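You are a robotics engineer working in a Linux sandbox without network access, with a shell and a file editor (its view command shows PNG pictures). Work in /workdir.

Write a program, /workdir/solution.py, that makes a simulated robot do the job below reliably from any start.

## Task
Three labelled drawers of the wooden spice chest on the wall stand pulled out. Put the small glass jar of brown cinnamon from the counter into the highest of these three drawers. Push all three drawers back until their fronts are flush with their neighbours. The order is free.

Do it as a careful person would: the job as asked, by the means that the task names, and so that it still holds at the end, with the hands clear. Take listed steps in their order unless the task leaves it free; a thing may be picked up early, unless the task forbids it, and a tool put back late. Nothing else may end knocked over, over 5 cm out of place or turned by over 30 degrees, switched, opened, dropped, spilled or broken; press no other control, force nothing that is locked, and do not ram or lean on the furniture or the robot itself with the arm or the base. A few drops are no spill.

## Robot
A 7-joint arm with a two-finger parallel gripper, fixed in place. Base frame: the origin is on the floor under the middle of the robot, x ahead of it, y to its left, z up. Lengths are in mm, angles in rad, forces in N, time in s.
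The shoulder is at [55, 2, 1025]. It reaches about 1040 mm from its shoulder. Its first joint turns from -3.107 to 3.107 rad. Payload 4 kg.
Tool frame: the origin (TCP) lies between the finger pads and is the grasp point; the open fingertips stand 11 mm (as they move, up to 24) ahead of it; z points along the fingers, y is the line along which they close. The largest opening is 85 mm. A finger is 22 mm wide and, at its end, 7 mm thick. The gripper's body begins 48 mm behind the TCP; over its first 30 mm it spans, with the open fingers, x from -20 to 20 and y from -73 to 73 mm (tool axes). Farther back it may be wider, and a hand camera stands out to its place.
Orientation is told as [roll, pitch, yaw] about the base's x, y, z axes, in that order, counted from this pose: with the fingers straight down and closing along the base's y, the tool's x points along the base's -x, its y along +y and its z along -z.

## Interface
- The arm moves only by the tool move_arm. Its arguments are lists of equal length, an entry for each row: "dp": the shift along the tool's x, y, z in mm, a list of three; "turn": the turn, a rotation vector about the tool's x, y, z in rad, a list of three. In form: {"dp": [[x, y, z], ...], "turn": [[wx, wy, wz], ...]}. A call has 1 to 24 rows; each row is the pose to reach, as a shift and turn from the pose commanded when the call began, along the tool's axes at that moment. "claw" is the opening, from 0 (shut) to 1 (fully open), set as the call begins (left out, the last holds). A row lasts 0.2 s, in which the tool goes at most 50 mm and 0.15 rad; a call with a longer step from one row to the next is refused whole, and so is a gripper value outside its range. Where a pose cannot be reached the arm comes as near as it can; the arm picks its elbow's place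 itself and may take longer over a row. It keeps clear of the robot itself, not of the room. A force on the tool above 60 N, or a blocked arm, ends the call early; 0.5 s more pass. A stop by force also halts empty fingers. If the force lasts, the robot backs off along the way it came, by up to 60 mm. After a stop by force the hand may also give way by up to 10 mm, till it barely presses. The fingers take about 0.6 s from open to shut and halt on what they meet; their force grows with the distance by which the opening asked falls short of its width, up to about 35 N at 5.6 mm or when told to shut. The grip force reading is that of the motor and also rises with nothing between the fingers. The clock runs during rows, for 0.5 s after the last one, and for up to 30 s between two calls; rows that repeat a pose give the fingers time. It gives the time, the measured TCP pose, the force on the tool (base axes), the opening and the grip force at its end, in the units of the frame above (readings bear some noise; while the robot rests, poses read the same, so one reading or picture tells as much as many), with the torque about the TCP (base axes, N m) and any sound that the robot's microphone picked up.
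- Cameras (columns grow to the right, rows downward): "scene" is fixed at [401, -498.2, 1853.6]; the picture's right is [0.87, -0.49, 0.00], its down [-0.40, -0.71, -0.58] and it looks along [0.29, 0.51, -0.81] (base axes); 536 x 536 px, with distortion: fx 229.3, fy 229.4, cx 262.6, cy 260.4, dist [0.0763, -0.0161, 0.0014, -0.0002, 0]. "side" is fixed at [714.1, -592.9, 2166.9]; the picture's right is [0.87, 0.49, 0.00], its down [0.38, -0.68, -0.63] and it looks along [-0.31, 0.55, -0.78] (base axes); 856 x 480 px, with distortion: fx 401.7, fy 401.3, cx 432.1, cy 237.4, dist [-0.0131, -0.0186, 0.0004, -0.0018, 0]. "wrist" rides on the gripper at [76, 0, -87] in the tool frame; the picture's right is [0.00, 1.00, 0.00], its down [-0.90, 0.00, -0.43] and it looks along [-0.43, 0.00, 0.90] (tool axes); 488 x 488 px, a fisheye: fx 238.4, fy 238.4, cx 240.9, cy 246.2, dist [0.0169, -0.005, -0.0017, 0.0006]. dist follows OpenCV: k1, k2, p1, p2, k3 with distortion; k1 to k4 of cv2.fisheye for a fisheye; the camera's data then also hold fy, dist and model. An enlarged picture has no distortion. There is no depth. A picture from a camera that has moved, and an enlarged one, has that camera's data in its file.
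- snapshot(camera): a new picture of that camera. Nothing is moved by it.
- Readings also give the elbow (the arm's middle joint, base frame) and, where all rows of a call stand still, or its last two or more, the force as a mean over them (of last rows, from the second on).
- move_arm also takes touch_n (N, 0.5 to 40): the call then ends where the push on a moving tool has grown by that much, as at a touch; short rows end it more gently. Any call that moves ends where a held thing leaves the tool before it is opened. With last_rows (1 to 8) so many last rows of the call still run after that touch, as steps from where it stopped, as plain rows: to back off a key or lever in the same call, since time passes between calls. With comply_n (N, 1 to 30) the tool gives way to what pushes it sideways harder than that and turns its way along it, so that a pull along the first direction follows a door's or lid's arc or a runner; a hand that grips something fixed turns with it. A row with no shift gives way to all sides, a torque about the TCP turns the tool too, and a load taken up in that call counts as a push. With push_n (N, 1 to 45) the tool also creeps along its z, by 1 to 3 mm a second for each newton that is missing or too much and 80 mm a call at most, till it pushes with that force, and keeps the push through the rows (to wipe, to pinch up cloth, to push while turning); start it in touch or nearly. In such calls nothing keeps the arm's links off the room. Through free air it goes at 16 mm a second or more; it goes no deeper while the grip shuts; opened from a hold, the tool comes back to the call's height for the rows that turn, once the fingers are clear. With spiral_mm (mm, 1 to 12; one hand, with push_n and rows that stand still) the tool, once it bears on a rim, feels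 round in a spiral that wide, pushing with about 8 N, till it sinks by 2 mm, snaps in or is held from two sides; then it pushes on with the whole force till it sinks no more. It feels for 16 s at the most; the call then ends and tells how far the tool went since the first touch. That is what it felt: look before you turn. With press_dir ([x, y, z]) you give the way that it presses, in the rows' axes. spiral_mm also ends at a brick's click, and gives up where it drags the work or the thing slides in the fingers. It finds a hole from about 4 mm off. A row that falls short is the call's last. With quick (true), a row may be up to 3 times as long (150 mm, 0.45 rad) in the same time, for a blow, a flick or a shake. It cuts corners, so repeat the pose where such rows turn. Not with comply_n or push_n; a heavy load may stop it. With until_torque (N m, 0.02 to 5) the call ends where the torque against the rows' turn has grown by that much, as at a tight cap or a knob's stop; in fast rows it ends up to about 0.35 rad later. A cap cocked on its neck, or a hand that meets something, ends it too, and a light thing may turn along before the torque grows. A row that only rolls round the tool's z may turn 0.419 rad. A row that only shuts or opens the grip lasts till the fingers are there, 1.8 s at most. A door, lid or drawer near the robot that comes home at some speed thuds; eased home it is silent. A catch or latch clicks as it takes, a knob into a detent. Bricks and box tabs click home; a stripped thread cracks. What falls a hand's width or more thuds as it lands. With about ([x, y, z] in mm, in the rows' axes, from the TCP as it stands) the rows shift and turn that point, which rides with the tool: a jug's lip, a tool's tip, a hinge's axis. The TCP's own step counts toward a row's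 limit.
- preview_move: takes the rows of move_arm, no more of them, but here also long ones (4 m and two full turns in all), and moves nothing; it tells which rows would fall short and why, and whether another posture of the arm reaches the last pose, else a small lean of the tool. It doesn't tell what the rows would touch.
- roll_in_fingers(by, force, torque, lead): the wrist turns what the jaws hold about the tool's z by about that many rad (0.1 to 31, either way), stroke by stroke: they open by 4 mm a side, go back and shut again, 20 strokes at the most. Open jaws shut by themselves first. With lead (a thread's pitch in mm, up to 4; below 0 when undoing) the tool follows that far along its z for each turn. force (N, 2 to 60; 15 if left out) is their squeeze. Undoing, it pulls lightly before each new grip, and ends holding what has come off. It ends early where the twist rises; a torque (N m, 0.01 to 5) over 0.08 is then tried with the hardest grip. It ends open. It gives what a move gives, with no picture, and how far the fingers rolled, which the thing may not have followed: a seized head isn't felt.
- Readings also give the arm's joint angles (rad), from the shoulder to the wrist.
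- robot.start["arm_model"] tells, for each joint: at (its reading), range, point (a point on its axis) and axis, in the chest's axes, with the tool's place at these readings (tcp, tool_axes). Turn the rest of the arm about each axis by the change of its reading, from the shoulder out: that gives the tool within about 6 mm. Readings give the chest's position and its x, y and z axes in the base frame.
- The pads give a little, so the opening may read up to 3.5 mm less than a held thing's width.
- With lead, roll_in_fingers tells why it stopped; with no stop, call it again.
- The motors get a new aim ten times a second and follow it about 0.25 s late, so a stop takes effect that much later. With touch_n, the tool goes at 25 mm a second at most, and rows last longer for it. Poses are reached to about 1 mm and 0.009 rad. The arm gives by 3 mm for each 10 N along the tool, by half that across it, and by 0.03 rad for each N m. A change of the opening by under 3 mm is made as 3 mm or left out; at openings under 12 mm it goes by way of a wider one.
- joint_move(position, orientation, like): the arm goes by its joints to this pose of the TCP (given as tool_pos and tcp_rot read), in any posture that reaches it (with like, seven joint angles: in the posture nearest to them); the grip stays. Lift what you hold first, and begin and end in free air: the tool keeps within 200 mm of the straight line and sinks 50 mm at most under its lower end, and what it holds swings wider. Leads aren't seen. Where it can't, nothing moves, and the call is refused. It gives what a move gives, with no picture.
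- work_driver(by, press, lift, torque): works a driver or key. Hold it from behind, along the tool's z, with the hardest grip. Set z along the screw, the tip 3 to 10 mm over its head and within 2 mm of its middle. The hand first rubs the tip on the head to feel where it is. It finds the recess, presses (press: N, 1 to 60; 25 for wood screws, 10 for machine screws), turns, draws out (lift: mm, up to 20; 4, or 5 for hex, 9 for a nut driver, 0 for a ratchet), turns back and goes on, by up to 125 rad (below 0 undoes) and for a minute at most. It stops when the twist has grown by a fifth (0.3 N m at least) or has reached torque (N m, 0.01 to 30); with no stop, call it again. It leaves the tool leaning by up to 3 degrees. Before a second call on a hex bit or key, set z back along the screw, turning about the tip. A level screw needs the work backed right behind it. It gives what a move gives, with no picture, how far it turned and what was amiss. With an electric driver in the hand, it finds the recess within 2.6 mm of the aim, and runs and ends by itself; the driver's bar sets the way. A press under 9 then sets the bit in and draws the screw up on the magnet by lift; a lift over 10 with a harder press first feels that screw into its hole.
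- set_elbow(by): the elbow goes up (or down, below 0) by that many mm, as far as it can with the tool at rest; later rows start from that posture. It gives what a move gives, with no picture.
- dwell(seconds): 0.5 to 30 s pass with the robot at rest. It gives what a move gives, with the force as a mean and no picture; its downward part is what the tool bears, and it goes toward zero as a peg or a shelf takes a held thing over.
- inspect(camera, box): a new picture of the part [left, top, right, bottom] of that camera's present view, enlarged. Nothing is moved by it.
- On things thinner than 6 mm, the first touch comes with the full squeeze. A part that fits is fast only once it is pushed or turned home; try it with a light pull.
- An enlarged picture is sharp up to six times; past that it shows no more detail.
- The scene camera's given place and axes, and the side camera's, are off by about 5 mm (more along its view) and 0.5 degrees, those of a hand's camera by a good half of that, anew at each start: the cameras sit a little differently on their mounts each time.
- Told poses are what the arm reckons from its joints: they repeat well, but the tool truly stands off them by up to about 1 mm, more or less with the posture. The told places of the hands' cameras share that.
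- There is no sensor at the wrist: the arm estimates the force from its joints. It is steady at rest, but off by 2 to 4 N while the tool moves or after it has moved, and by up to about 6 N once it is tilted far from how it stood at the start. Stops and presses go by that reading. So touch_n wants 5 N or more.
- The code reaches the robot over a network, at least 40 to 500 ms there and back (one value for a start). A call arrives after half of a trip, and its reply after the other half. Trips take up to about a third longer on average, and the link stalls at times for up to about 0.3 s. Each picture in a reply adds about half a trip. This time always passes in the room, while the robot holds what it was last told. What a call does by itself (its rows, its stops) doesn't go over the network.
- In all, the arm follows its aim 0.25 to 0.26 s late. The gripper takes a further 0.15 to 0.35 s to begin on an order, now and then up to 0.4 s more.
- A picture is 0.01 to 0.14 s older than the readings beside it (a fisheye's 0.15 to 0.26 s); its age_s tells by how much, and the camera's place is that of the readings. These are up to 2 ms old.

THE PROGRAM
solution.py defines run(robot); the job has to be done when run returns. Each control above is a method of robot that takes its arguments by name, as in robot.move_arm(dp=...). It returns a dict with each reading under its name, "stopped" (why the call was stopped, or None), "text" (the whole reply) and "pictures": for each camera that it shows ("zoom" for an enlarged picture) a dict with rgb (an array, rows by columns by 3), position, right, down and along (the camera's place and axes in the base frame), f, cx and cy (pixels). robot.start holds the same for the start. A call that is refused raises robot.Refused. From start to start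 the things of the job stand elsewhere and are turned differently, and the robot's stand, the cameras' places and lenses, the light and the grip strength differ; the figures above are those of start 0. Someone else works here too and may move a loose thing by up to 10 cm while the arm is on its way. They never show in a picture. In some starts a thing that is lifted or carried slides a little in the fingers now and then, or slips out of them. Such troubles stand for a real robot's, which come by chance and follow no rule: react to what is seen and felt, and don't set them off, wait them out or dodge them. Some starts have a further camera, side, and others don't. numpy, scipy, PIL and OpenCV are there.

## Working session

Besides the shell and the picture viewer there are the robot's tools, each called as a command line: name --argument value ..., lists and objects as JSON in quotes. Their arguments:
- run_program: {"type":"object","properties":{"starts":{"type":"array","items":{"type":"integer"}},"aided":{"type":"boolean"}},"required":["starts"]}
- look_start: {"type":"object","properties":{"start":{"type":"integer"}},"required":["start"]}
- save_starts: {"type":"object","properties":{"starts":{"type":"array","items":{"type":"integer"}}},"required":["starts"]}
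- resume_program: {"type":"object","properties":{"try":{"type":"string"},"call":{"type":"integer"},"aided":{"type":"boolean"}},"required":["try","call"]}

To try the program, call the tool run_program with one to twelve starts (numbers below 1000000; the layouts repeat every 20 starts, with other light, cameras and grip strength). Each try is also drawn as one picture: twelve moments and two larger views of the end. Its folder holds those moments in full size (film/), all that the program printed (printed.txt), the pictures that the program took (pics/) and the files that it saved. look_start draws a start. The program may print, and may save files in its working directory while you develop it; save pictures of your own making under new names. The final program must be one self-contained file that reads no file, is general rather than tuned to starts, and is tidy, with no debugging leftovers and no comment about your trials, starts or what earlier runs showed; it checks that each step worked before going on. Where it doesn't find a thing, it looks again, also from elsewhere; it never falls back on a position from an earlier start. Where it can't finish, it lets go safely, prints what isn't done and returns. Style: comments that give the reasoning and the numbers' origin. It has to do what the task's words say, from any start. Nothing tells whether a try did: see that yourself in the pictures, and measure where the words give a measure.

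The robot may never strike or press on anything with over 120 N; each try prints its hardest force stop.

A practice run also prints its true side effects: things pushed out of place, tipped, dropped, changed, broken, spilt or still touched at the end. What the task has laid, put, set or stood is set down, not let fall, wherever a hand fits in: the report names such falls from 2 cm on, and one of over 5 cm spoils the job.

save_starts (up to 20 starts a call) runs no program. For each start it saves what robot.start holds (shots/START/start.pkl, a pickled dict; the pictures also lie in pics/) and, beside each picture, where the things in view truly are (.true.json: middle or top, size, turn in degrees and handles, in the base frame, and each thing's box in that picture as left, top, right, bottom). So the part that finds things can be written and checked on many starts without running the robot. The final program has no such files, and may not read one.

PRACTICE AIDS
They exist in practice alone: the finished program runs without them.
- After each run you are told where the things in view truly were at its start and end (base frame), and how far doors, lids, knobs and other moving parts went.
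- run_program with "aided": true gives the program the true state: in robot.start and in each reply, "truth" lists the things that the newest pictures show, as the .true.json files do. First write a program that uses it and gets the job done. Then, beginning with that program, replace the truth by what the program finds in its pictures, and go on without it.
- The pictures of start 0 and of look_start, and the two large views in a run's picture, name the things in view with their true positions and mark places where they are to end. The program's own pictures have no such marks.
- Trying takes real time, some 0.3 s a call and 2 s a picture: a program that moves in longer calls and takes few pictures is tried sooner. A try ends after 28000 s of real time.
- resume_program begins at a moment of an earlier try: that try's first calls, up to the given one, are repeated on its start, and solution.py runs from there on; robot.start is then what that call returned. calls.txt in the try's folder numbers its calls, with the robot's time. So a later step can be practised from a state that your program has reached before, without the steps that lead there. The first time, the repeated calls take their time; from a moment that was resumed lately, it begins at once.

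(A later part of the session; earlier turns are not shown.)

```bash
cd /workdir && sed -n 330,760p solution.py
```

```text
            k = np.argmin(costs)
            if costs[k] < cost:
                best, cost, short = vias[k:k + 1], costs[k], shorts[k]
        return [*best[0], goal] if short == 0 else None

    def travel(self, way, room):
        """Follow a route; False where the arm's posture leaves it, so that it is planned anew."""
        for knot in way:
            # Short steps keep joint_move, which picks its own way, close to the planned one.
            for q in np.linspace(self.q, knot, int(np.abs(knot - self.q).max() / 0.7) + 2)[1:]:
                poses = list(zip(*self.arm.forward(np.linspace(self.q, q, 9)[1:])[2:]))
                pos, R = poses[-1]
                try:
                    self.note(self.robot.joint_move(
                        position=pos.tolist(), like=q.tolist(),
                        orientation=Rot.from_matrix(R @ FINGERS_DOWN).as_euler('xyz').tolist()))
                except self.robot.Refused:
                    least = min(self.gap(room) - 3, 10)
                    if not self.rate([(0, poses)], self.hand(), room, least, from_here=True):
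                        return False
                    self.line(poses, 40)
                if self.stopped:
                    self.rest()
                    raise Trouble('the arm was stopped on a way that should have been free')
                if np.abs(self.q - q).max() > 0.2:
                    return False
        return True

    def go_to_best(self, options, room, least, work_hand=None, work_room=None):
        """Go through `room` to the first pose of the best option within reach; give its poses."""
        rated = self.rate(options, self.hand() if work_hand is None else work_hand,
                          work_room or room, least)
        if not rated:
            return None
        # Postures that are near, with little in the direct way to them, go first.
        costs, goals, works = zip(*rated)
        direct = np.linspace(self.q, goals, 14)
        gaps = np.array([self.arm.gaps(q, self.hand(), room)[1].min(1) for q in direct])
        costs += (np.linalg.norm(direct[-1] - self.q, axis=1) * (0.4 + 0.6 * ramp(gaps, 0, -40).mean(0))
                  + 5 * np.max([self.lean(q) for q in direct], 0))
        tried = []
        for i in np.argsort(costs):
            q, poses = goals[i], works[i]
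            if gaps[-1, i] < least or any(np.abs(q - other).max() < 0.45 for other in tried):
                continue
            for _ in range(3):
                way = self.route(q, room)
                if not way:
                    break
                if self.travel(way, room):
                    return poses
            tried.append(q)
            if len(tried) == 15:
                break
        return None

    def line(self, poses, step=20, **how):
        """Straight moves through the poses, `step` mm a row; False if stopped on the way."""
        rows, last = [], (self.pos, self.axes)
        for pose in poses:
            rows += between(last, pose, step, max(step / 300, 0.02))
            last = pose
        for k in range(0, len(rows), 24):
            part = rows[k:k + 24]
            self.note(self.robot.move_arm(
                dp=[(self.axes.T @ (pos - self.pos)).tolist() for pos, _ in part],
                turn=[Rot.from_matrix(self.axes.T @ R).as_rotvec().tolist() for _, R in part], **how))
            if self.stopped:
                return False
        return True

    def shift(self, by, step=20, **how):
        return self.line([(self.pos + by, self.axes)], step, **how)

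    def rest(self):
        self.note(self.robot.dwell(seconds=0.5))

    def grip(self, opening):
        self.holding = False
        self.note(self.robot.move_arm(dp=[[0, 0, 0]], turn=[[0, 0, 0]], claw=opening / 85))


# ---------------------------------------------------------------- seeing

class View:
    """A picture with its camera. Colours are logarithms, so that exposure drops out of ratios."""

    def __init__(self, picture):
        self.camera = picture
        self.position = np.array(picture['position'])
        self.axes = np.array([picture['right'], picture['down'], picture['along']])
        smooth = cv2.GaussianBlur(picture['rgb'].astype(np.float32), (0, 0), 0.7)
        self.colours = np.moveaxis(np.log(smooth + 6), -1, 0)

    def mounted(self, error):
        """The same picture from a camera that is shifted (mm) and turned (degrees) on its mount."""
        view = copy.copy(self)
        view.position = self.position + error[:3] @ self.axes
        view.axes = Rot.from_rotvec(error[3:] * DEG).as_matrix().T @ self.axes
        return view

    def project(self, points):
        """Pixels of points; those that the lens does not see land far outside the picture."""
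        camera = self.camera
        x, y, z = np.moveaxis((points - self.position) @ self.axes.T, -1, 0)
        side, k = np.hypot(x, y) + 1e-9, camera.get('dist', np.zeros(5))
        angle = np.arctan2(side, z)
        if camera.get('model') == 'fisheye':
            widest, out = 1.03, angle * np.polyval([*k[::-1], 1], angle ** 2)
        else:  # the tangential terms come to less than a pixel
            widest, slope = 1.15, np.tan(np.minimum(angle, 1.15))
            out = slope * np.polyval([k[4], k[1], k[0], 1], slope ** 2)
        out = np.where(angle < widest, out, 10) / side
        return np.stack([camera['cx'] + camera['f'] * out * x,
                         camera['cy'] + camera.get('fy', camera['f']) * out * y], -1)

    def sample(self, image, points, outside=np.nan):
        pixels = self.project(points).astype(np.float32)
        return cv2.remap(image, pixels.reshape(-1, *pixels.shape[-2:]), None, cv2.INTER_LINEAR,
                         borderValue=outside).reshape(points.shape[:-1])

    def wood(self):
        """+1 on the chest's dark brown, -1 elsewhere.

        Against the picture's median, which is wall and floor, the wood is darker by 0.3 to 0.9,
        with red over green and green over blue by about 0.25. The rug is redder than that and
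        the cupboards are more orange. Closing fills in the knobs and labels.
        """
        r, g, b = self.colours - np.median(self.colours, (1, 2), keepdims=True)
        share = (ramp(g, -0.1, -0.37) * ramp(r - g, 0.02, 0.12)
                 * ramp(r - g, 0.62, 0.48) * ramp(g - b, 0.65, 0.48))
        kernel = cv2.getStructuringElement(cv2.MORPH_ELLIPSE, (7, 7))
        return 2 * cv2.morphologyEx(share, cv2.MORPH_CLOSE, kernel) - 1

    def gold(self):
        """About 0.5 on the lid, 0.2 on bare pine, 0.1 on the counter, less on red and brown."""
        r, g, b = self.colours
        return g - b - 0.7 * np.maximum(r - g, 0)


def trace_disc(image, centre, radius):
    """Fit a circle to a bright disc's edge: x, y, radius, and the misfit as a share of it."""
    ways = circle(32)
    for _ in range(2):
        steps = radius * np.linspace(0.55, 1.45, 37)
        spokes = (centre + ways[:, None] * steps[:, None]).astype(np.float32)
        along = cv2.remap(image, spokes, None, cv2.INTER_LINEAR)
        fall = np.nan_to_num(along[:, :-4] - along[:, 4:])
        steepest = fall.max(1)
        weight = np.maximum(fall - 0.6 * steepest[:, None], 0) + 1e-9
        edge = ways * (weight @ steps[2:-2] / weight.sum(1))[:, None]
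        trust = ramp(steepest, 0, abs(np.median(steepest)) + 1e-9)
        x, y, radius = least_squares(
            lambda v: trust * (np.linalg.norm(edge - v[:2], axis=1) - v[2]), [0, 0, radius],
            loss='cauchy', f_scale=0.05 * radius).x
        centre, radius = centre + [x, y], max(radius, 1)
    misfit = np.abs(np.linalg.norm(edge - [x, y], axis=1) - radius)
    return *centre, radius, np.quantile(misfit, 0.65) / radius


def find_discs(image, radii, contrast):
    """Round patches that are brighter than most of their rim, the strongest first."""
    scores = []
    for radius in radii:
        inner, outer = (
            np.sort([np.roll(image, shift, (0, 1)) for shift in np.rint(circle(16) * r).astype(int)], 0)
            for r in (0.65 * radius, 1.3 * radius + 1))
        scores.append(np.nan_to_num(np.minimum(inner[1], image) - outer[8:13].mean(0)))
    score, size = np.max(scores, 0), radii[np.argmax(scores, 0)]
    y, x = np.nonzero((score > contrast) & (score == cv2.dilate(score, np.ones((11, 11)))))
    discs = np.reshape([trace_disc(image, np.array([x[i], y[i]]), size[y[i], x[i]])
                        for i in np.argsort(-score[y, x])], (-1, 4))
    return discs[discs[:, 3] < 0.12]  # the end of a label misses a circle by more


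def find_lid(view, near, axis, reach, sizes):
    """The lid as a gold disc on the plane through `near` across `axis`, or None.

    Gives its centre on that plane and its size there against the true one, which is
    under 1 where it lies beyond the plane.
    """
    cell = LID_RADIUS / 14
    across = unit(np.cross(axis, view.axes[0]))
    plane = np.array([across, np.cross(axis, across)])
    steps = np.arange(-reach, reach, cell)
    flat = view.sample(view.gold(), near + grid(steps, steps) @ plane)
    for x, y, radius, _ in find_discs(flat, 14 * np.geomspace(*sizes, 5), 0.16):
        if sizes[0] < radius / 14 < sizes[1]:
            return near + (np.array([y, x]) * cell - reach) @ plane, radius / 14
    return None


def find_gold(view, points, valid):
    """Those of a level 4 mm grid of points where a patch of gold shows, the strongest first.

    From afar the lid may mirror the window and lose its round shape, but some gold is left.
    """
    flat = np.where(valid, view.sample(view.gold(), points), np.nan)
    if np.isnan(flat).all():
        return []
    gold = cv2.GaussianBlur(np.nan_to_num(flat - np.nanmedian(flat)), (0, 0), 1.5)
    peak = (gold > 0.2) & (gold == cv2.dilate(gold, np.ones((21, 21))))
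    return points[peak][np.argsort(-gold[peak])]


def find_fallen(view, points, valid):
    """The jar on its side within a level 2 mm grid of points: its foot and its lid, or None.

    The label may face any way, but a brown band at the foot and a gold one at the lid always
    show from above. Each stands out from the counter by about 0.25.
    """
    maps = []
    for image in (view.colours[0] - view.colours[1], view.gold()):
        flat = view.sample(image, points)
        maps.append(np.nan_to_num(np.clip(flat - np.nanmedian(flat[valid]), 0, 0.4)))
    patch, best, found = grid(*[np.arange(-60, 61, 2)] * 2), 0.11, None
    inner = np.s_[30:-30, 30:-30]  # where that whole patch fits into the grid
    for heading in np.arange(0, 360, 3) * DEG:
        along, across = np.moveaxis(patch @ turn_z(heading)[:2, :2], -1, 0)
        contrasts = []
        for flat, middle in zip(maps, (-33, 37)):  # each band is 12 by 41 mm
            outside = np.maximum(abs(along - middle) - 6, abs(across) - 20.5)
            band = ramp(outside, 1, -1)
            rim = ramp(outside, 11, 9) * (along * np.sign(middle) > abs(middle) - 6) * (1 - band)
            contrasts.append(cv2.filter2D(flat, -1, band / band.sum() - rim / rim.sum()))
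        score = (valid / np.mean(1 / np.maximum(contrasts, 1e-3), 0))[inner]  # high only if both show
        if score.max() > best:
            best, centre = score.max(), points[inner].reshape(-1, 3)[score.argmax()]
            found = centre + np.outer([-0.5, 0.5], level(heading) * JAR_HEIGHT)
    return found


def find_chest(views, centres, radii):
    """A rough pose of the chest from its outline in fixed cameras, or None.

    The balls (centres, radii) cover the arm, which hides what is behind it.
    """
    maps = [view.wood() for view in views]
    for view, wood in zip(views, maps):
        for centre, radius in zip(centres, radii):
            size = view.camera['f'] * radius / max((centre - view.position) @ view.axes[2], 100)
            cv2.circle(wood, view.project(centre).astype(int).tolist(), int(size) + 1, 0, -1)

    # In the floor plan, the chest is a rectangle over which there is wood at each of its heights.
    steps = np.arange(-1200, 1201, 10)
    heights = KNOB_HEIGHT + np.linspace(CASE_LOW[2] + 12, CASE_HIGH[2] - 8, 8)
    points = np.moveaxis(grid(steps, steps, heights), 2, 0)
    plan = np.mean([view.sample(wood, points, 0) for view, wood in zip(views, maps)], (0, 1))
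    plan[np.hypot(steps[:, None], steps) > REACH + 100] = -1  # the table's wood is much the same
    patch, best = grid(*[np.arange(-340, 341, 10)] * 2), (-1, None, None)
    for heading in np.arange(0, 180, 3) * DEG:
        inside = (np.abs(patch @ turn_z(heading)[:2, :2]) < (CASE_HIGH - CASE_LOW)[:2] / 2).all(-1)
        cover = cv2.filter2D(plan, -1, inside / inside.sum(), borderType=cv2.BORDER_CONSTANT)
        if cover.max() > best[0]:
            best = cover.max(), steps[list(np.unravel_index(cover.argmax(), cover.shape))], heading
    cover, middle, heading = best
    if cover < 0.3:
        return None
    if level(heading)[:2] @ middle < 0:  # the drawers face the robot
        heading -= np.pi

    # Then shift and turn the case till its outline holds the most wood and the least else.
    centre = (CASE_LOW + CASE_HIGH) * [0.5, 0.5, 0]
    corners = np.linspace(CASE_LOW, CASE_HIGH, 3)
    corners = grid(corners[::2, 0], corners[:, 1], corners[::2, 2]).reshape(-1, 3) - centre

    def held(pose):
        total = 0
        for view, wood in zip(views, maps):
            outline = cv2.convexHull((view.project(to_base(pose, corners)) * 8).astype(np.int32))
            inside = cv2.fillConvexPoly(np.zeros(wood.shape, np.uint8), outline, 1, shift=3)
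            mm_a_pixel = np.linalg.norm([*middle, KNOB_HEIGHT] - view.position) / view.camera['f']
            total += wood[inside > 0].sum() * mm_a_pixel ** 2
        return total

    pose = np.array([*middle, KNOB_HEIGHT, heading])
    nudges = grid([0, -1, 1], [0, -1, 1], [0], [0, -1 / 400, 1 / 400]).reshape(-1, 4)
    for size in np.repeat([16, 8, 4, 2], 8):
        pose = max(pose + size * nudges, key=held)
    return np.r_[to_base(pose, -centre), pose[3]]


def knob(drawer, out):
    """A drawer's knob in chest axes, for one or many distances `out`."""
    return np.stack(np.broadcast_arrays(-out, -COLUMN * drawer[0], -ROW * drawer[1]), -1)


def match(view, discs, knobs, play):
    """How well (0 to 1) the best disc fits each knob, given `play` in knob radii; and which."""
    size = (KNOB_RADIUS * view.camera['f'] / np.linalg.norm(knobs - view.position, axis=-1))[..., None]
    off = np.linalg.norm(view.project(knobs)[..., None, :] - discs[:, :2], axis=-1) / size
    cost = (off / play) ** 2 + (np.log(discs[:, 2] / size) / 0.12) ** 2 + (discs[:, 3] / 0.1) ** 2
    return np.exp(-cost.min(-1) / 2), cost.argmin(-1)


class Chest:
    """Where the chest hangs and how far its drawers are out, fitted to all looks at it so far."""

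    def __init__(self, pose):
        self.pose = pose
        self.mount = np.zeros(6)  # the wrist camera's mounting error
        self.surveyed = False  # once it is, only the drawers in `out` are taken to move
        self.out = {}
        self.looks = []
        self.since = dict.fromkeys(DRAWERS, 0)  # the first look since a drawer was last touched
        self.seen = dict.fromkeys(DRAWERS, 0)  # how many of those show its knob

    @property
    def inward(self):
        return level(self.pose[3])

    def place(self, points):
        return to_base(self.pose, np.asarray(points))

    def local(self, points):
        return (points - self.pose[:3]) @ turn_z(self.pose[3])

    def touched(self, drawer):
        self.since[drawer], self.seen[drawer] = len(self.looks), 0

    def add_look(self, view):
        # White stands out from wood in blue, the more so against red; 4.5 to 22 px are knobs
        # from 700 to 140 mm away. The fingers fill the rows under 300.
        r, _, b = view.colours[:, :300]
        discs = find_discs(1.6 * b - r, np.geomspace(4.5, 22, 9), 0.3)
        if len(discs) and (self.looks or self.lock_on(view, discs)):
            self.looks.append((view, discs))
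            for play in (0.7, 0.35):
                self.adjust(self.pair_up(play))

    def lock_on(self, view, discs):
        """Bring the rough pose onto the grid of knobs; less than half a column off, it is unique."""
        shut = np.array([knob(drawer, 0) for drawer in DRAWERS])
        shifts = grid(np.arange(-60, 61, 5), np.arange(-65, 66, 5), [0]).reshape(-1, 1, 3)
        best = 3.5  # of the nine shut knobs, this many must fit at least
        found = None
        for turn in np.arange(-10, 11, 2) * DEG:
            knobs = self.place((shut - CASE_MIDDLE) @ turn_z(turn).T + CASE_MIDDLE + shifts)
            fit = match(view, discs, knobs, 0.7)[0].sum(1)
            if fit.max() > best:
                best, found = fit.max(), np.r_[knobs[fit.argmax(), 0], self.pose[3] + turn]
        if found is not None:
            self.pose = found
        return found is not None

    def pair_up(self, play):
        """Slide each knob along its runner to where the looks show it: (look, drawer, pixel)."""
        pairs = []
        for drawer in DRAWERS:
            looks = range(self.since[drawer], len(self.looks))
            free = drawer in self.out or not self.surveyed
            outs = np.arange(0, TRAVEL + 10, 2) if free else np.zeros(1)
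            fits = [match(self.looks[i][0].mounted(self.mount), self.looks[i][1],
                          self.place(knob(drawer, outs)), play) for i in looks]
            total = sum(fit for fit, _ in fits)
            k = np.argmax(total)
            if not self.surveyed and (outs[k] < 15 or total[k] < total[0] + 0.3):
                self.out.pop(drawer, None)
                k = 0
            elif free and total[k] > 0.2:
                self.out[drawer] = outs[k]
            found = [(i, drawer, self.looks[i][1][which[k], :2])
                     for i, (fit, which) in zip(looks, fits) if fit[k] > 0.2]
            self.seen[drawer] = len(found)
            pairs += found
        return pairs

    def adjust(self, pairs):
        """Fit the pose, the camera's mount and the drawers together.

        Knobs are found to half a pixel. The mount is held to its stated play of some 4 mm and
        0.3 degrees, and the height to 2 mm.
        """
        loose = [drawer for drawer in self.out if self.seen[drawer]]
        by_look = {}
        for i, drawer, pixel in pairs:
            by_look.setdefault(i, []).append((drawer, pixel))

        def misses(v):
            out = dict(zip(loose, v[10:]))
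            parts = [v[4:7] / 4, v[7:10] / 0.3, (v[2:3] - KNOB_HEIGHT) / 2]
            for i, found in by_look.items():
                knobs = to_base(v, np.array([knob(drawer, out.get(drawer, 0)) for drawer, _ in found]))
                pixels = self.looks[i][0].mounted(v[4:10]).project(knobs)
                parts.append((pixels - [pixel for _, pixel in found]).ravel() / 0.5)
            return np.concatenate(parts)

        v = least_squares(misses, np.r_[self.pose, self.mount, [self.out[d] for d in loose]],
                          loss='soft_l1', x_scale='jac').x
        self.pose, self.mount = v[:4], v[4:10]
        self.out.update(zip(loose, v[10:]))

    def room(self, without=None, hollow=None, clutter=CLUTTER):
        """The room as boxes: `without` a drawer that is pushed, `hollow` one that is reached into."""
        # Before the survey any drawer may be right out, and the pose may be 20 mm off.
        doubt = 0 if self.surveyed else 20
        low, high = CASE_LOW - 6 - doubt, CASE_HIGH + 4 + doubt
        face = KNOB_FACE if self.surveyed else KNOB_FACE - TRAVEL - doubt
        wall = [(CASE_HIGH[0] - 40, -2000, -2000), (900, 2000, 2000)]  # with its picture and door frame
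        boxes = [wall, MIXER, [(FRONT_OUTER if hollow else face, *low[1:]), high]]
        for drawer, out in self.out.items():
            if drawer == without or not self.surveyed:
                continue
            parts = [[(KNOB_FACE, -SIDE_OUTER, FRONT_BOTTOM), (170, SIDE_OUTER, FRONT_TOP)]]
            if drawer == hollow:
                parts = [
                    [(FRONT_OUTER, -SIDE_OUTER, FRONT_BOTTOM), (FRONT_INNER, SIDE_OUTER, FRONT_TOP)],
                    [(KNOB_FACE, -SIDE_OUTER, FRONT_BOTTOM), (FRONT_OUTER, SIDE_OUTER, KNOB_RADIUS)],
                    [(FRONT_OUTER, SIDE_INNER, FRONT_BOTTOM), (170, SIDE_OUTER, SIDE_TOP)],
                    [(FRONT_OUTER, -SIDE_OUTER, FRONT_BOTTOM), (170, -SIDE_INNER, SIDE_TOP)]]
            boxes += list(knob(drawer, out) + parts)
        return lambda points: np.minimum(box_distance(self.local(points), boxes),
                                         points[..., 2] - COUNTER_HEIGHT - clutter)


# ---------------------------------------------------------------- the job

class Job:
    def __init__(self, robot):
        self.robot, self.move = robot, Mover(robot)
        self.chest = None
        self.jar_place = None  # the lid's middle where the jar was last seen on the counter
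        self.blocked = []  # tool axes with which the fingers met something beside the jar
        self.lid_at_grip = None  # how far over the TCP the lid was seen as the fingers shut
        self.to_do = ['shut the two lower drawers', 'put the jar into the highest drawer',
                      'shut that drawer']

    def work(self):
        self.locate_chest()
        top, *lower = self.survey()
        for drawer in reversed(lower):
```

```bash
cd /workdir && sed -n 760,1190p solution.py
```

```text
        for drawer in reversed(lower):
            self.shut(drawer)
        self.to_do.pop(0)
        self.bring_jar(top)
        self.to_do.pop(0)
        self.shut(top)
        self.to_do = ['check that the fronts are flush']
        self.check_fronts()

    def picture(self):
        return View(self.robot.snapshot(camera='wrist')['pictures']['wrist'])

    def true_view(self):
        return self.picture().mounted(self.chest.mount)

    def bearing(self, point):
        return np.arctan2(*(point - self.move.arm.shoulder)[1::-1])

    def go_to_look(self, target, heading, yaw, tilts, distances, not_from=()):
        """Get the target straight ahead of the camera, over the fingers.

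        The pose is near `yaw` off the heading and near the first tilt and distance, and away from
        the camera places `not_from`.
        """
        options = []
        for off, tilt, distance in product(np.arange(-45, 46, 15), tilts, distances):
            R = aim(heading + off * DEG, tilt * DEG)
            eye = target - R[:, 2] * distance
            if all(np.linalg.norm(eye - place) > 130 for place in not_from):
                cost = ((2 * abs(off - yaw) + abs(tilt - tilts[0])) * DEG
                        + abs(distance - distances[0]) / 150)
                options.append((cost, [(eye - R @ CAMERA, R)]))
        return bool(options and self.move.go_to_best(options, self.chest.room(), 20))

    def look_at_chest(self, yaw, not_from=()):
        """From about 380 mm all the knobs fit into the part of the picture that the fingers leave."""
        chest = self.chest
        if not self.go_to_look(chest.place(CASE_MIDDLE - [30, 0, 0]), chest.pose[3], yaw,
                               (76, 86, 64, 50), (380, 320, 440, 500), not_from):
            raise Trouble('found no way to look at the chest')
        view = self.picture()
        chest.add_look(view)
        return view.position

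    # -- the chest

    def locate_chest(self):
        move = self.move
        pictures = {name: picture for name, picture in self.robot.start['pictures'].items()
                    if name != 'wrist'}
        for _ in range(3):
            centres, radii = move.arm.balls(move.q, move.hand())
            pose = find_chest([View(picture) for picture in pictures.values()], centres[0], radii)
            if pose is not None:
                break
            # The arm may hide it. The way back toward the shoulder is the one known to be free.
            move.shift(-level(self.bearing(move.pos)) * 60, touch_n=15)
            pictures = {name: self.robot.snapshot(camera=name)['pictures'][name] for name in pictures}
        else:
            raise Trouble('did not find the spice chest')
        self.chest = Chest(pose)
        # A hand among the open drawers leaves along them, the one way that cannot catch on any.
        centres, radii = move.arm.balls(move.q, move.hand())
        gap = (self.chest.room()(centres) - radii)[0, len(LINK_BALLS):].min()
        if gap < 10:
            move.shift(-self.chest.inward * min(15 - gap, 120))
        move.grip(0)

    def survey(self):
        """Find the three open drawers, the highest first. Looks from two sides give their depth."""
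        chest, places = self.chest, []
        for yaw in (-25, 25, 0, -45, 45):
            places.append(self.look_at_chest(yaw, places))
            if (len(chest.out) == 3 and all(chest.seen[drawer] >= 2 for drawer in chest.out)
                    and sum(chest.seen.values()) >= 16):
                chest.surveyed = True
                return sorted(chest.out, key=lambda drawer: drawer[1])
        raise Trouble('did not make out three open drawers')

    def is_flush(self, drawer):
        return self.chest.seen[drawer] > 0 and self.chest.out[drawer] < FLUSH

    def shut(self, drawer):
        """Push a drawer home, harder each time that it stays out; a drawer may take up to 40 N."""
        for force in (12, 25, 40):
            self.push(drawer, force)
            if not self.chest.seen[drawer]:
                self.look_at_chest(0)
            if self.is_flush(drawer):
                return
        raise Trouble('a drawer does not go home')

    def push(self, drawer, force):
        """Push the knob with the shut fingertips, as nearly along the runner as the arm allows."""
        chest, move = self.chest, self.move

        def on_knob(R, out):
            """The pose in which the foremost corner of the tips (22 by 14 mm) meets the knob."""
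            sideways = R[:, 1] @ chest.inward
            corner = [11, 7 * np.sign(sideways) * (abs(sideways) > 0.1), 24]
            return chest.place(knob(drawer, out - KNOB_FACE)) - R @ corner, R

        move.grip(0)
        options = [(2 * abs(yaw) + 1.5 * (np.pi / 2 - tilt),
                    [on_knob(aim(chest.pose[3] + yaw, tilt), out)
                     for out in np.linspace(chest.out[drawer] + 40, 0, 5)])
                   for yaw, tilt in grid([0, 15, -15, 30, -30], [82, 70, 58, 45]).reshape(-1, 2) * DEG]
        poses = move.go_to_best(options, chest.room(), 10, hand_balls(0, tips=False),
                                chest.room(without=drawer))
        if not poses:
            raise Trouble('cannot reach the knob of a drawer')
        R = poses[0][1]
        chest.add_look(self.picture())
        move.line([on_knob(R, chest.out[drawer] + 25)])
        # The last stretch is slow, and the drawer's own stop ends it: it aims past home by the
        # doubt in the chest's place and by the arm's give of 0.3 mm a newton.
        if move.line([on_knob(R, 6)], 5, touch_n=min(force + 10, 40)):
            move.line([on_knob(R, -6 - 0.3 * force)], 0.7, touch_n=force)
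        chest.out[drawer] = max((on_knob(R, 0)[0] - move.pos) @ chest.inward, 0)
        move.shift(-chest.inward * 60)
        chest.touched(drawer)
        chest.add_look(self.picture())

    def check_fronts(self):
        """Measure the three drawers against the others once more, which leaves the hand well clear."""
        places = []
        for yaw in (0, -30, 30):
            for drawer in self.chest.out:
                self.chest.touched(drawer)
            places.append(self.look_at_chest(yaw, places))
            if all(map(self.is_flush, self.chest.out)):
                return
            for drawer in self.chest.out:
                if self.chest.seen[drawer] and not self.is_flush(drawer):
                    self.shut(drawer)
        raise Trouble('could not see all three fronts flush')

    # -- the jar

    def bring_jar(self, drawer):
        for _ in range(8):
            try:
                if self.pick_up():
                    return self.stand_in(drawer)
            except Slipped:
                self.move.shift(UP * 30)
        raise Trouble('could not keep hold of the jar')

    def jar_candidates(self):
        """Where the jar may be: its last place, then any gold seen in a sweep over the counter."""
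        chest = self.chest
        if self.jar_place is not None:
            yield self.jar_place
        height = LID_HEIGHT - chest.pose[2]
        plane = chest.place(grid(np.arange(-1200, 0, 4), np.arange(-1150, -450, 4), [height])[:, :, 0])
        spots = (-500, 160), (-280, 160), (-720, 160), (-500, 320), (-500, 40), (-900, 200)
        for along, over in spots:
            target = chest.place([along, COUNTER_EDGE - over, height])
            if not self.go_to_look(target, self.bearing(target), 0, (20, 5, 35, 50), (370, 310, 430)):
                continue
            view = self.true_view()
            # Only what shows against the counter top counts: the rug has yellow in it too.
            behind = plane + (plane - view.position) * JAR_HEIGHT / (view.position[2] - LID_HEIGHT)
            yield from find_gold(view, plane, chest.local(behind)[..., 1] < COUNTER_EDGE)[:3]

    def see_jar(self, near):
        """The lid's middle, if the jar stands within sight of the hand; it may have been moved."""
        found = find_lid(self.true_view(), near, UP, 150, (0.86, 1.16))
        return None if found is None else found[0]

    def go_over(self, lid):
        """Hover over a place on the counter in a posture from which the hand can come down on it."""
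        options = []
        for yaw in np.arange(-90, 91, 15) * DEG:
            R = aim(self.bearing(lid) + yaw, GRIP_TILT)
            alike = sum(abs(R[:, 1] @ other[:, 1]) > np.cos(40 * DEG) for other in self.blocked)
            options.append((abs(yaw) + 6 * alike,
                            [(lid + UP * (height - GRIP_DEPTH), R) for height in (200, 130, 60, 0)]))
        return self.move.go_to_best(options, self.chest.room(), -15, hand_balls(OPEN),
                                    self.chest.room(clutter=10))

    def find_jar(self):
        """Hover over the jar, having seen its lid from above, where it does not glare."""
        for guess in self.jar_candidates():
            for _ in range(6):
                lid = self.see_jar(guess) if self.go_over(guess) else None
                if lid is not None and np.linalg.norm(lid - guess) < 35:
                    self.jar_place = lid
                    return
                # Once it has been seen standing, it may since have slipped and fallen over.
                guess = self.set_upright(guess) if lid is None and self.jar_place is not None else lid
                if guess is None:
                    break
        raise Trouble('did not find the jar on the counter')

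    def see_fallen(self, near, reach):
        """Foot and lid of the jar if it lies on its side within `reach` of a place, or None."""
        view = self.true_view()
        if find_lid(view, np.r_[near[:2], LID_HEIGHT], UP, reach + 60, (0.86, 1.16)):
            return None  # it stands, which from aside looks much the same
        steps = np.arange(-reach - 60, reach + 60, 2)
        points = grid(near[0] + steps, near[1] + steps, [FALLEN_HEIGHT])[:, :, 0]
        return find_fallen(view, points, self.chest.local(points)[..., 1] < COUNTER_EDGE)

    def way_down(self, point, R):
        """Poses down to a point over the counter. The high ones draw in, to stay within reach."""
        inward = -level(self.bearing(point))
        return [(point + UP * rise + inward * back, R)
                for rise, back in ((210, 110), (140, 55), (70, 0), (0, 0))]

    def ways_up(self, foot, lid):
        """Options to take the fallen jar lengthwise, turn it, and put it down again.

        Taken at 45 degrees from the lid's end, it is upright after half a roll of the hand. Where
        the hand cannot come from that end, it lays the jar down with the lid toward the robot,
        for a second grip. The hand keeps to the side of the counter's edge, where nothing stands.
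        """
        chest = self.chest
        along, to_edge = unit(lid - foot), level(chest.pose[3] + np.pi / 2)
        # Its old place is known to be free; the one nearest to the robot leaves more reach.
        nearest = chest.place([chest.local(self.move.arm.shoulder)[0], COUNTER_EDGE - 45, 0])
        # Banking the hand about the jar's axis gains reach where the jar lies crosswise.
        slants = np.array([(45, 0), (30, 0), (10, 0), (10, 20), (10, -20)]) * DEG
        options = []
        for from_lid, (tilt, bank), (extra, place) in product(
                (False, True), slants, ((0, self.jar_place), (3, nearest))):
            R = (Rot.from_rotvec(along * bank).as_matrix()
                 @ aim(np.arctan2(along[1], along[0]) + from_lid * np.pi, tilt))
            # At this point of the jar the palm clears its ends and the lower tip the counter.
            grip = foot + along * 52 + UP * (4 + 20 * abs(bank))
            tried = sum(R[:, 2] @ other[:, 2] > 0.99 for other in self.blocked)
            extra += 60 * max(R[:, 2] @ to_edge, 0) + 20 * abs(bank) + 12 * tried
            turns = [(26 + 12 * turn_z(angle) @ along @ level(self.bearing(place)), UP * angle, grip[2])
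                     for angle in np.arange(-180, 181, 20) * DEG]
            if from_lid and tilt == GRIP_TILT:
                turns += [(0, R[:, 2] * angle, COUNTER_HEIGHT + 52) for angle in (np.pi, -np.pi)]
            for cost, turn, height in turns:
                turned = Rot.from_rotvec(np.linspace(0 * turn, turn, 7)).as_matrix() @ R
                take, put = self.way_down(grip, R), self.way_down(np.r_[place[:2], height], turned[-1])
                carry = zip(np.linspace(take[1][0], put[1][0], 7), turned)
                options.append((cost + extra, [*take, take[2], *carry, *put[2:], *put[2::-1]]))
        return options

    def set_upright(self, near):
        """Take a step toward standing up a jar that has fallen over; give where it is then, or None."""
        chest, move = self.chest, self.move
        target = np.r_[near[:2], FALLEN_HEIGHT]
        if not self.go_to_look(target, self.bearing(target), 0, (10, 20, 35, 50), (370, 310, 430)):
            return None
        ends = self.see_fallen(target, 200)
        if ends is None or not self.go_over(np.r_[ends.mean(0)[:2], LID_HEIGHT]):
            return None
        # From aside the bands show up to a radius off the axis, so the grip goes by a look from above.
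        ends = self.see_fallen(ends.mean(0), 36)
        poses = ends is not None and move.go_to_best(self.ways_up(*ends), chest.room(), -25,
                                                     hand_balls(OPEN), chest.room(clutter=10))
        if not poses:
            return None
        take, carry, (down, R), leave = poses[:4], poses[4:-4], poses[-4], poses[-3:]
        # A jar rolls till something stops it, so a finger may come down on that neighbour. As long
        # as the tips get down to the jar's axis, which they pass by 18 mm at the aim, it can be held.
        if not move.line(take[1:], 5, touch_n=8):
            move.shift(UP * 2)
        short = move.pos[2] - take[-1][0][2]
        done = short < 18
        if done:
            move.grip(0)
            done = JAR_RADIUS + LID_RADIUS < move.opening < 2 * JAR_RADIUS + 4 and move.line(carry)
        if done and not move.line([(down + UP * (short + 15), R)], 5, touch_n=12):
            move.line([*carry[::-1], (take[-1][0] + UP * short, take[-1][1])])  # back to where it lay
            done = False
        if done:
            move.line([(down - UP * 6, R)], 2, touch_n=8)
        else:
            self.blocked.append(take[0][1])
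        move.grip(OPEN)
        place = np.r_[move.pos[:2], LID_HEIGHT]
        move.line(leave if done else take[2::-1])
        return place

    def rise(self):
        self.move.shift(UP * (LID_HEIGHT + 182 - self.move.pos[2]))

    def come_down(self):
        """Lower the open fingers round the jar, looking at each stop. False if that fails.

        The tips are level with the lid when the TCP is 43 mm over its place. A step to the side
        could then tip the jar over, so if it has been moved the hand starts afresh instead.
        """
        move = self.move
        move.line([(np.r_[self.jar_place[:2], move.pos[2]], move.axes)])
        for height in (120, 85, 58, 30, 0):
            guard = {'touch_n': 8} if height < 85 else {}
            free = move.line([(self.jar_place + UP * (height - GRIP_DEPTH), move.axes)], **guard)
            lid = self.see_jar(self.jar_place)
            if lid is None:
                return False
            moved, self.jar_place = np.linalg.norm(lid - self.jar_place), lid
            if moved > 7:
                return False
            if not free:
                self.blocked.append(move.axes)
                return False
        return move.line([(self.jar_place - UP * GRIP_DEPTH, move.axes)])

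    def lid_in_hand(self):
        """How far over the TCP the lid of the held jar is, by its size in the picture; or None."""
        move, view = self.move, self.true_view()
        axis = move.axes @ JAR_AXIS
        found = find_lid(view, move.pos + axis * GRIP_DEPTH, axis, 55, (0.68, 1.15))
        if found is None:
            return None
        centre, size = found
        return (view.position + (centre - view.position) / size - move.pos) @ axis

    def slide(self):
        """How far the jar has slid down in the fingers since they shut."""
        for _ in range(3):
            height = self.lid_in_hand()
            if height is not None:
                return self.lid_at_grip - height
            self.move.rest()
        # Unseen, the opening still tells whether the pads are on the glass or up on the lid.
        return 0 if self.move.opening > JAR_RADIUS + LID_RADIUS else GRIP_DEPTH

    def pick_up(self):
        """Grip the jar and lift it over the clutter, watching it. False if it has to be taken anew."""
        move = self.move
        move.grip(OPEN)
        self.find_jar()
        if self.come_down():
            move.grip(0)
            self.lid_at_grip = self.lid_in_hand()
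            # The pads give up to 3.5 mm on the glass; the lid alone would read narrower still.
            move.holding = self.lid_at_grip is not None and -5 < move.opening - 2 * JAR_RADIUS < 4
            if move.holding:
                for _ in range(3):
                    move.shift(UP * 67, 12)
                    if self.slide() > 6:  # the pads are about to leave the glass
                        self.lower_onto(COUNTER_HEIGHT)
                        break
                else:
                    return True
            move.grip(OPEN)
        self.rise()
        return False

    def lower_onto(self, surface):
        """Lower the jar till a surface at that height bears it. False if it is held up above it."""
        move = self.move
        for force in (7, 10, 13):  # the force reading drifts by 2 to 4 N in a move
            above = move.pos[2] - HANG - self.slide() - surface
            if above < 5 and force > 7:
                return True
            if above < 20 or move.shift(-UP * (above - 10), 5, touch_n=force):
                move.shift(-UP * (min(above, 10) + 8), 2, touch_n=force)
        return move.pos[2] - HANG - self.slide() - surface < 10

    def ways_in(self, drawer):
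        """Options to stand the jar in the middle of the drawer and draw the hand out again.

        Where the robot stands near the chest, its arm fits between the drawer and its own mast
        only if the hand comes in leaning and swung aside, and straightens as it sinks.
        """
        chest = self.chest
        # 66 mm behind the front, the hand's underside clears the front and its camera the case.
        foot = chest.place(knob(drawer, chest.out[drawer]) + [FRONT_INNER + 66, 0, DRAWER_FLOOR])
        options = []
        angles = grid([0, 7, -7, 14, -14], [0, 20, -20], [0, 10, 20]).reshape(-1, 3) * DEG
        for (yaw, swing, lean), far in product(angles, (40, 110)):
            poses = []
            # The foot passes 27 mm over the front, which is 93 mm high, in case the jar slides.
            for back, rise, share in ((far, 120, 1), (far * 0.7, 120, 1), (far * 0.4, 118, 1),
                                      (12, 112, 1), (8, 75, 0.7), (3, 40, 0.3), (0, 22, 0), (0, 0, 0)):
                R = aim(chest.pose[3] + yaw + swing * share, GRIP_TILT + lean * share)
                poses.append((foot - chest.inward * back + UP * rise + R @ JAR_AXIS * HANG, R))
            down = poses[-1][0]
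            poses += [(down - R[:, 2] * 45 + UP * 10, R),
                      (down - R[:, 2] * 75 + UP * 10 - chest.inward * 50, R)]
            options.append((4 * abs(yaw) + abs(swing) + 2 * lean, poses))
        return foot, options

    def stand_in(self, drawer):
        chest, move = self.chest, self.move
        foot, options = self.ways_in(drawer)
        poses = move.go_to_best(options, chest.room(), -2, hand_balls(2 * JAR_RADIUS),
                                chest.room(hollow=drawer))
        if not poses:
            raise Trouble('found no way into the drawer')
        slide = max(self.slide(), 0)
        way = [(pos + R @ JAR_AXIS * slide, R) for pos, R in poses[:7]]
        move.line(way[:4], 12)
        try:
            move.line(way[4:], 5, touch_n=10)
            if not self.lower_onto(foot[2]):
                move.line(way[::-1], 12)
                raise Trouble('the jar does not go down into the drawer')
        except Slipped:
            pass  # it was over the drawer already; the look below tells where it is
        move.grip(2 * JAR_RADIUS + 18)  # as wide as the drawer's sides allow
        higher = UP * max(move.pos[2] - poses[7][0][2], 0)
        move.line([(pos + higher, R) for pos, R in poses[8:]], 12)
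        for _ in range(3):
            if find_lid(self.true_view(), foot + UP * JAR_HEIGHT, UP, 75, (0.88, 1.25)):
                return
            move.shift(UP * 20)
        raise Trouble('did not see the jar standing in the drawer')

    def let_go(self):
        """Stand a held jar back where it came from; rather keep it than let it fall."""
        move = self.move
        try:
            if move.holding and self.go_over(self.jar_place) and self.lower_onto(COUNTER_HEIGHT):
                move.grip(OPEN)
                self.rise()
        except (Trouble, Slipped, self.robot.Refused):
            print('The jar could not be stood back on the counter.')


def run(robot):
    job = Job(robot)
    try:
        job.work()
    except (Trouble, robot.Refused) as trouble:
        job.let_go()
        print(f'Stopped: {trouble}. Not done: {"; ".join(job.to_do)}.')
    else:
        print('The jar stands in the highest drawer, and the three drawers are flush.')
```

```bash
cd /workdir && ls runs | tail -8; ls runs/026* runs/026*/* | head -80; cat dev/wrap.py; cat dev/fault.py; cat dev/summ2.py
```

```text
025_start600018
025_start67415
025_start7302
025_start81197
025_start912341
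026_start103
026_start58
026_start87
runs/026_start103/calls.txt
runs/026_start103/film.png
runs/026_start103/log.txt
runs/026_start103/pics.pkl
runs/026_start103/printed.txt
runs/026_start103/solution.py
runs/026_start58/calls.txt
runs/026_start58/film.png
runs/026_start58/log.txt
runs/026_start58/pics.pkl
runs/026_start58/printed.txt
runs/026_start58/solution.py
runs/026_start87/calls.txt
runs/026_start87/film.png
runs/026_start87/log.txt
runs/026_start87/pics.pkl
runs/026_start87/printed.txt
runs/026_start87/solution.py

runs/026_start103:
calls.txt
film
film.png
log.txt
pics
pics.pkl
printed.txt
solution.py

runs/026_start103/film:
00_0s.png
01_18s.png
02_37s.png
03_59s.png
04_77s.png
05_99s.png
06_121s.png
07_146s.png
08_177s.png
09_227s.png
10_268s.png
11_317s.png

runs/026_start103/pics:
000_scene.json
000_scene.png
000_side.json
000_side.png
000_wrist.json
000_wrist.png
009_wrist.json
009_wrist.png
013_wrist.json
013_wrist.png
019_wrist.json
019_wrist.png
027_wrist.json
027_wrist.png
033_wrist.json
033_wrist.png
040_wrist.json
040_wrist.png
045_wrist.json
045_wrist.png
048_wrist.json
048_wrist.png
052_wrist.json
052_wrist.png
054_wrist.json
054_wrist.png
056_wrist.json
056_wrist.png
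058_wrist.json
058_wrist.png
061_wrist.json
061_wrist.png
064_wrist.json
064_wrist.png
075_wrist.json
075_wrist.png


# ======== development wrapper
import pickle, time, traceback, functools
np.set_printoptions(precision=1, suppress=True, linewidth=220)
_L = []; _REC = []; _T = {}
def _log(*a): _L.append(' '.join(str(x) for x in a))
def _trace(cls, name, show=lambda self, a, r: r):
    f = getattr(cls, name)
    @functools.wraps(f)
    def g(self, *a, **k):
        t = time.process_time()
        r = f(self, *a, **k)
        _log(name, show(self, a, r), f'[{time.process_time() - t:.1f}]')
        return r
    setattr(cls, name, g)
def _chest(self, a, r):
    s = f'pose {self.pose[:3]} {self.pose[3] / DEG:.1f} mount {self.mount} out {({d: round(float(o), 1) for d, o in self.out.items()})} seen {list(self.seen.values())}'
    if 'o' in _T: s += f' ERR {(self.pose[:3] - _T["o"]) @ turn_z(self.pose[3])}'
    return s
_trace(Chest, 'add_look', _chest)
_trace(Job, 'locate_chest', lambda s, a, r: _chest(s.chest, a, r))
_trace(Mover, 'route', lambda s, a, r: (None if r is None else len(r), round(float(np.linalg.norm(a[0] - s.q)), 1)))
_trace(Mover, 'travel')
_trace(Mover, 'go_to_best', lambda s, a, r: r and (r[0][1][:, 2], round(float(s.gap(a[1])))))
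for _n in ('see_jar', 'lid_in_hand', 'come_down', 'pick_up', 'lower_onto', 'stand_in', 'push', 'survey', 'set_upright'): _trace(Job, _n)
_trace(Job, 'see_fallen', lambda s, a, r: (None if r is None else r[:, :2].round().tolist(), round(getattr(find_fallen, 'best', 0), 2)))
class _Robot:
    def __init__(self, r): self.r = r; self.start = r.start; self.Refused = r.Refused; self.note(r.start)
    def note(self, rep):
        for o in rep.get('truth', []):
            if o['name'] == 'cinnamon drawer':
                _T.setdefault('o', np.array(o['handles'][0]) - unit(np.array(o['axis'])) * o['now']); _T['d'] = o['now']
            if o['name'] == 'cinnamon jar': _T['j'] = (o['centre'], o['tilt'])
    def __getattr__(self, n):
        def f(**k):
            try: rep = getattr(self.r, n)(**k)
            except self.Refused as e: _log('  REFUSED', n, e); raise
            self.note(rep)
            if n == 'snapshot':
                _REC.append(dict(pic=rep['pictures'][k['camera']], line=len(_L), truth=rep.get('truth')))
                _log('  snap', len(_REC) - 1, _T.get('j', ''), _T.get('d', ''))
            else:
                _log('  ', n, rep['time'], np.array(rep['tool_pos']), 'F', np.array(rep['contact_force']), 'w', rep['grip_width'], (rep['stopped'] or '')[:90], rep.get('heard', ''), 'q', np.round(rep['joint angles'], 2).tolist(), ('OFF' if np.abs(np.array(k['like']) - rep['joint angles']).max() > 0.2 else 'like', np.round(k['like'], 2).tolist()) if 'like' in k else '')
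            return rep
        return f
_run = run
def run(robot):
    try: _run(_Robot(robot))
    except Exception: print(traceback.format_exc()[-900:])
    finally:
        open('log.txt', 'w').write('\n'.join(_L)); pickle.dump(_REC, open('pics.pkl', 'wb'))


# ======== development: let the jar go once, to exercise the recovery
_run2 = run
def run(robot):
    state = {'done': False}
    real_shift = Mover.shift
    def shift(self, by, step=20, **how):
        r = real_shift(self, by, step, **how)
        if self.holding and not state['done'] and by[2] > 60:
            state['done'] = True
            if r:
                _log('FAULT'); print('released on purpose')
                self.robot.move_arm(dp=[[0, 0, 0]], turn=[[0, 0, 0]], claw=0.7)
                self.note(self.robot.move_arm(dp=[[0, 0, 0]], turn=[[0, 0, 0]], claw=0))
        return r
    Mover.shift = shift
    robot.start['pictures'].pop('side', None)
    _run2(robot)
import sys, glob, re
for d in sorted(glob.glob(f'runs/{sys.argv[1]}_*'), key=lambda x: int(x.split('start')[1])):
    L = open(glob.glob(f'{d}/**/log.txt', recursive=True)[0]).read().split('\n')
    k = next((i for i, l in enumerate(L) if l.startswith('FAULT') or 'left the tool' in l), None)
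    out = []
    for i, l in enumerate(L[k:] if k else []):
        if l.startswith('see_fallen'): out.append(re.search(r'\(\[.*\], \d+\)', L[k + i - 1]).group(0).replace('.0', '') + '=' + l[11:].split(' [')[0 if 'None' in l else slice(0, 2)].__str__().replace('.0', '').replace("'", '') if '(' in L[k + i - 1] else l)
        elif l.startswith(('set_upright', 'pick_up', 'come_down False')): out.append(l.rsplit(' [', 1)[0])
        elif 'REFUSED' in l: out.append('REF')
        elif 'stopped' in l and 'FAULT' not in l and not any('pick_up True' in x for x in out): out.append('stop@' + l.split(']')[0].split()[-1])
    print(d[5:], ' | '.join(out))
```

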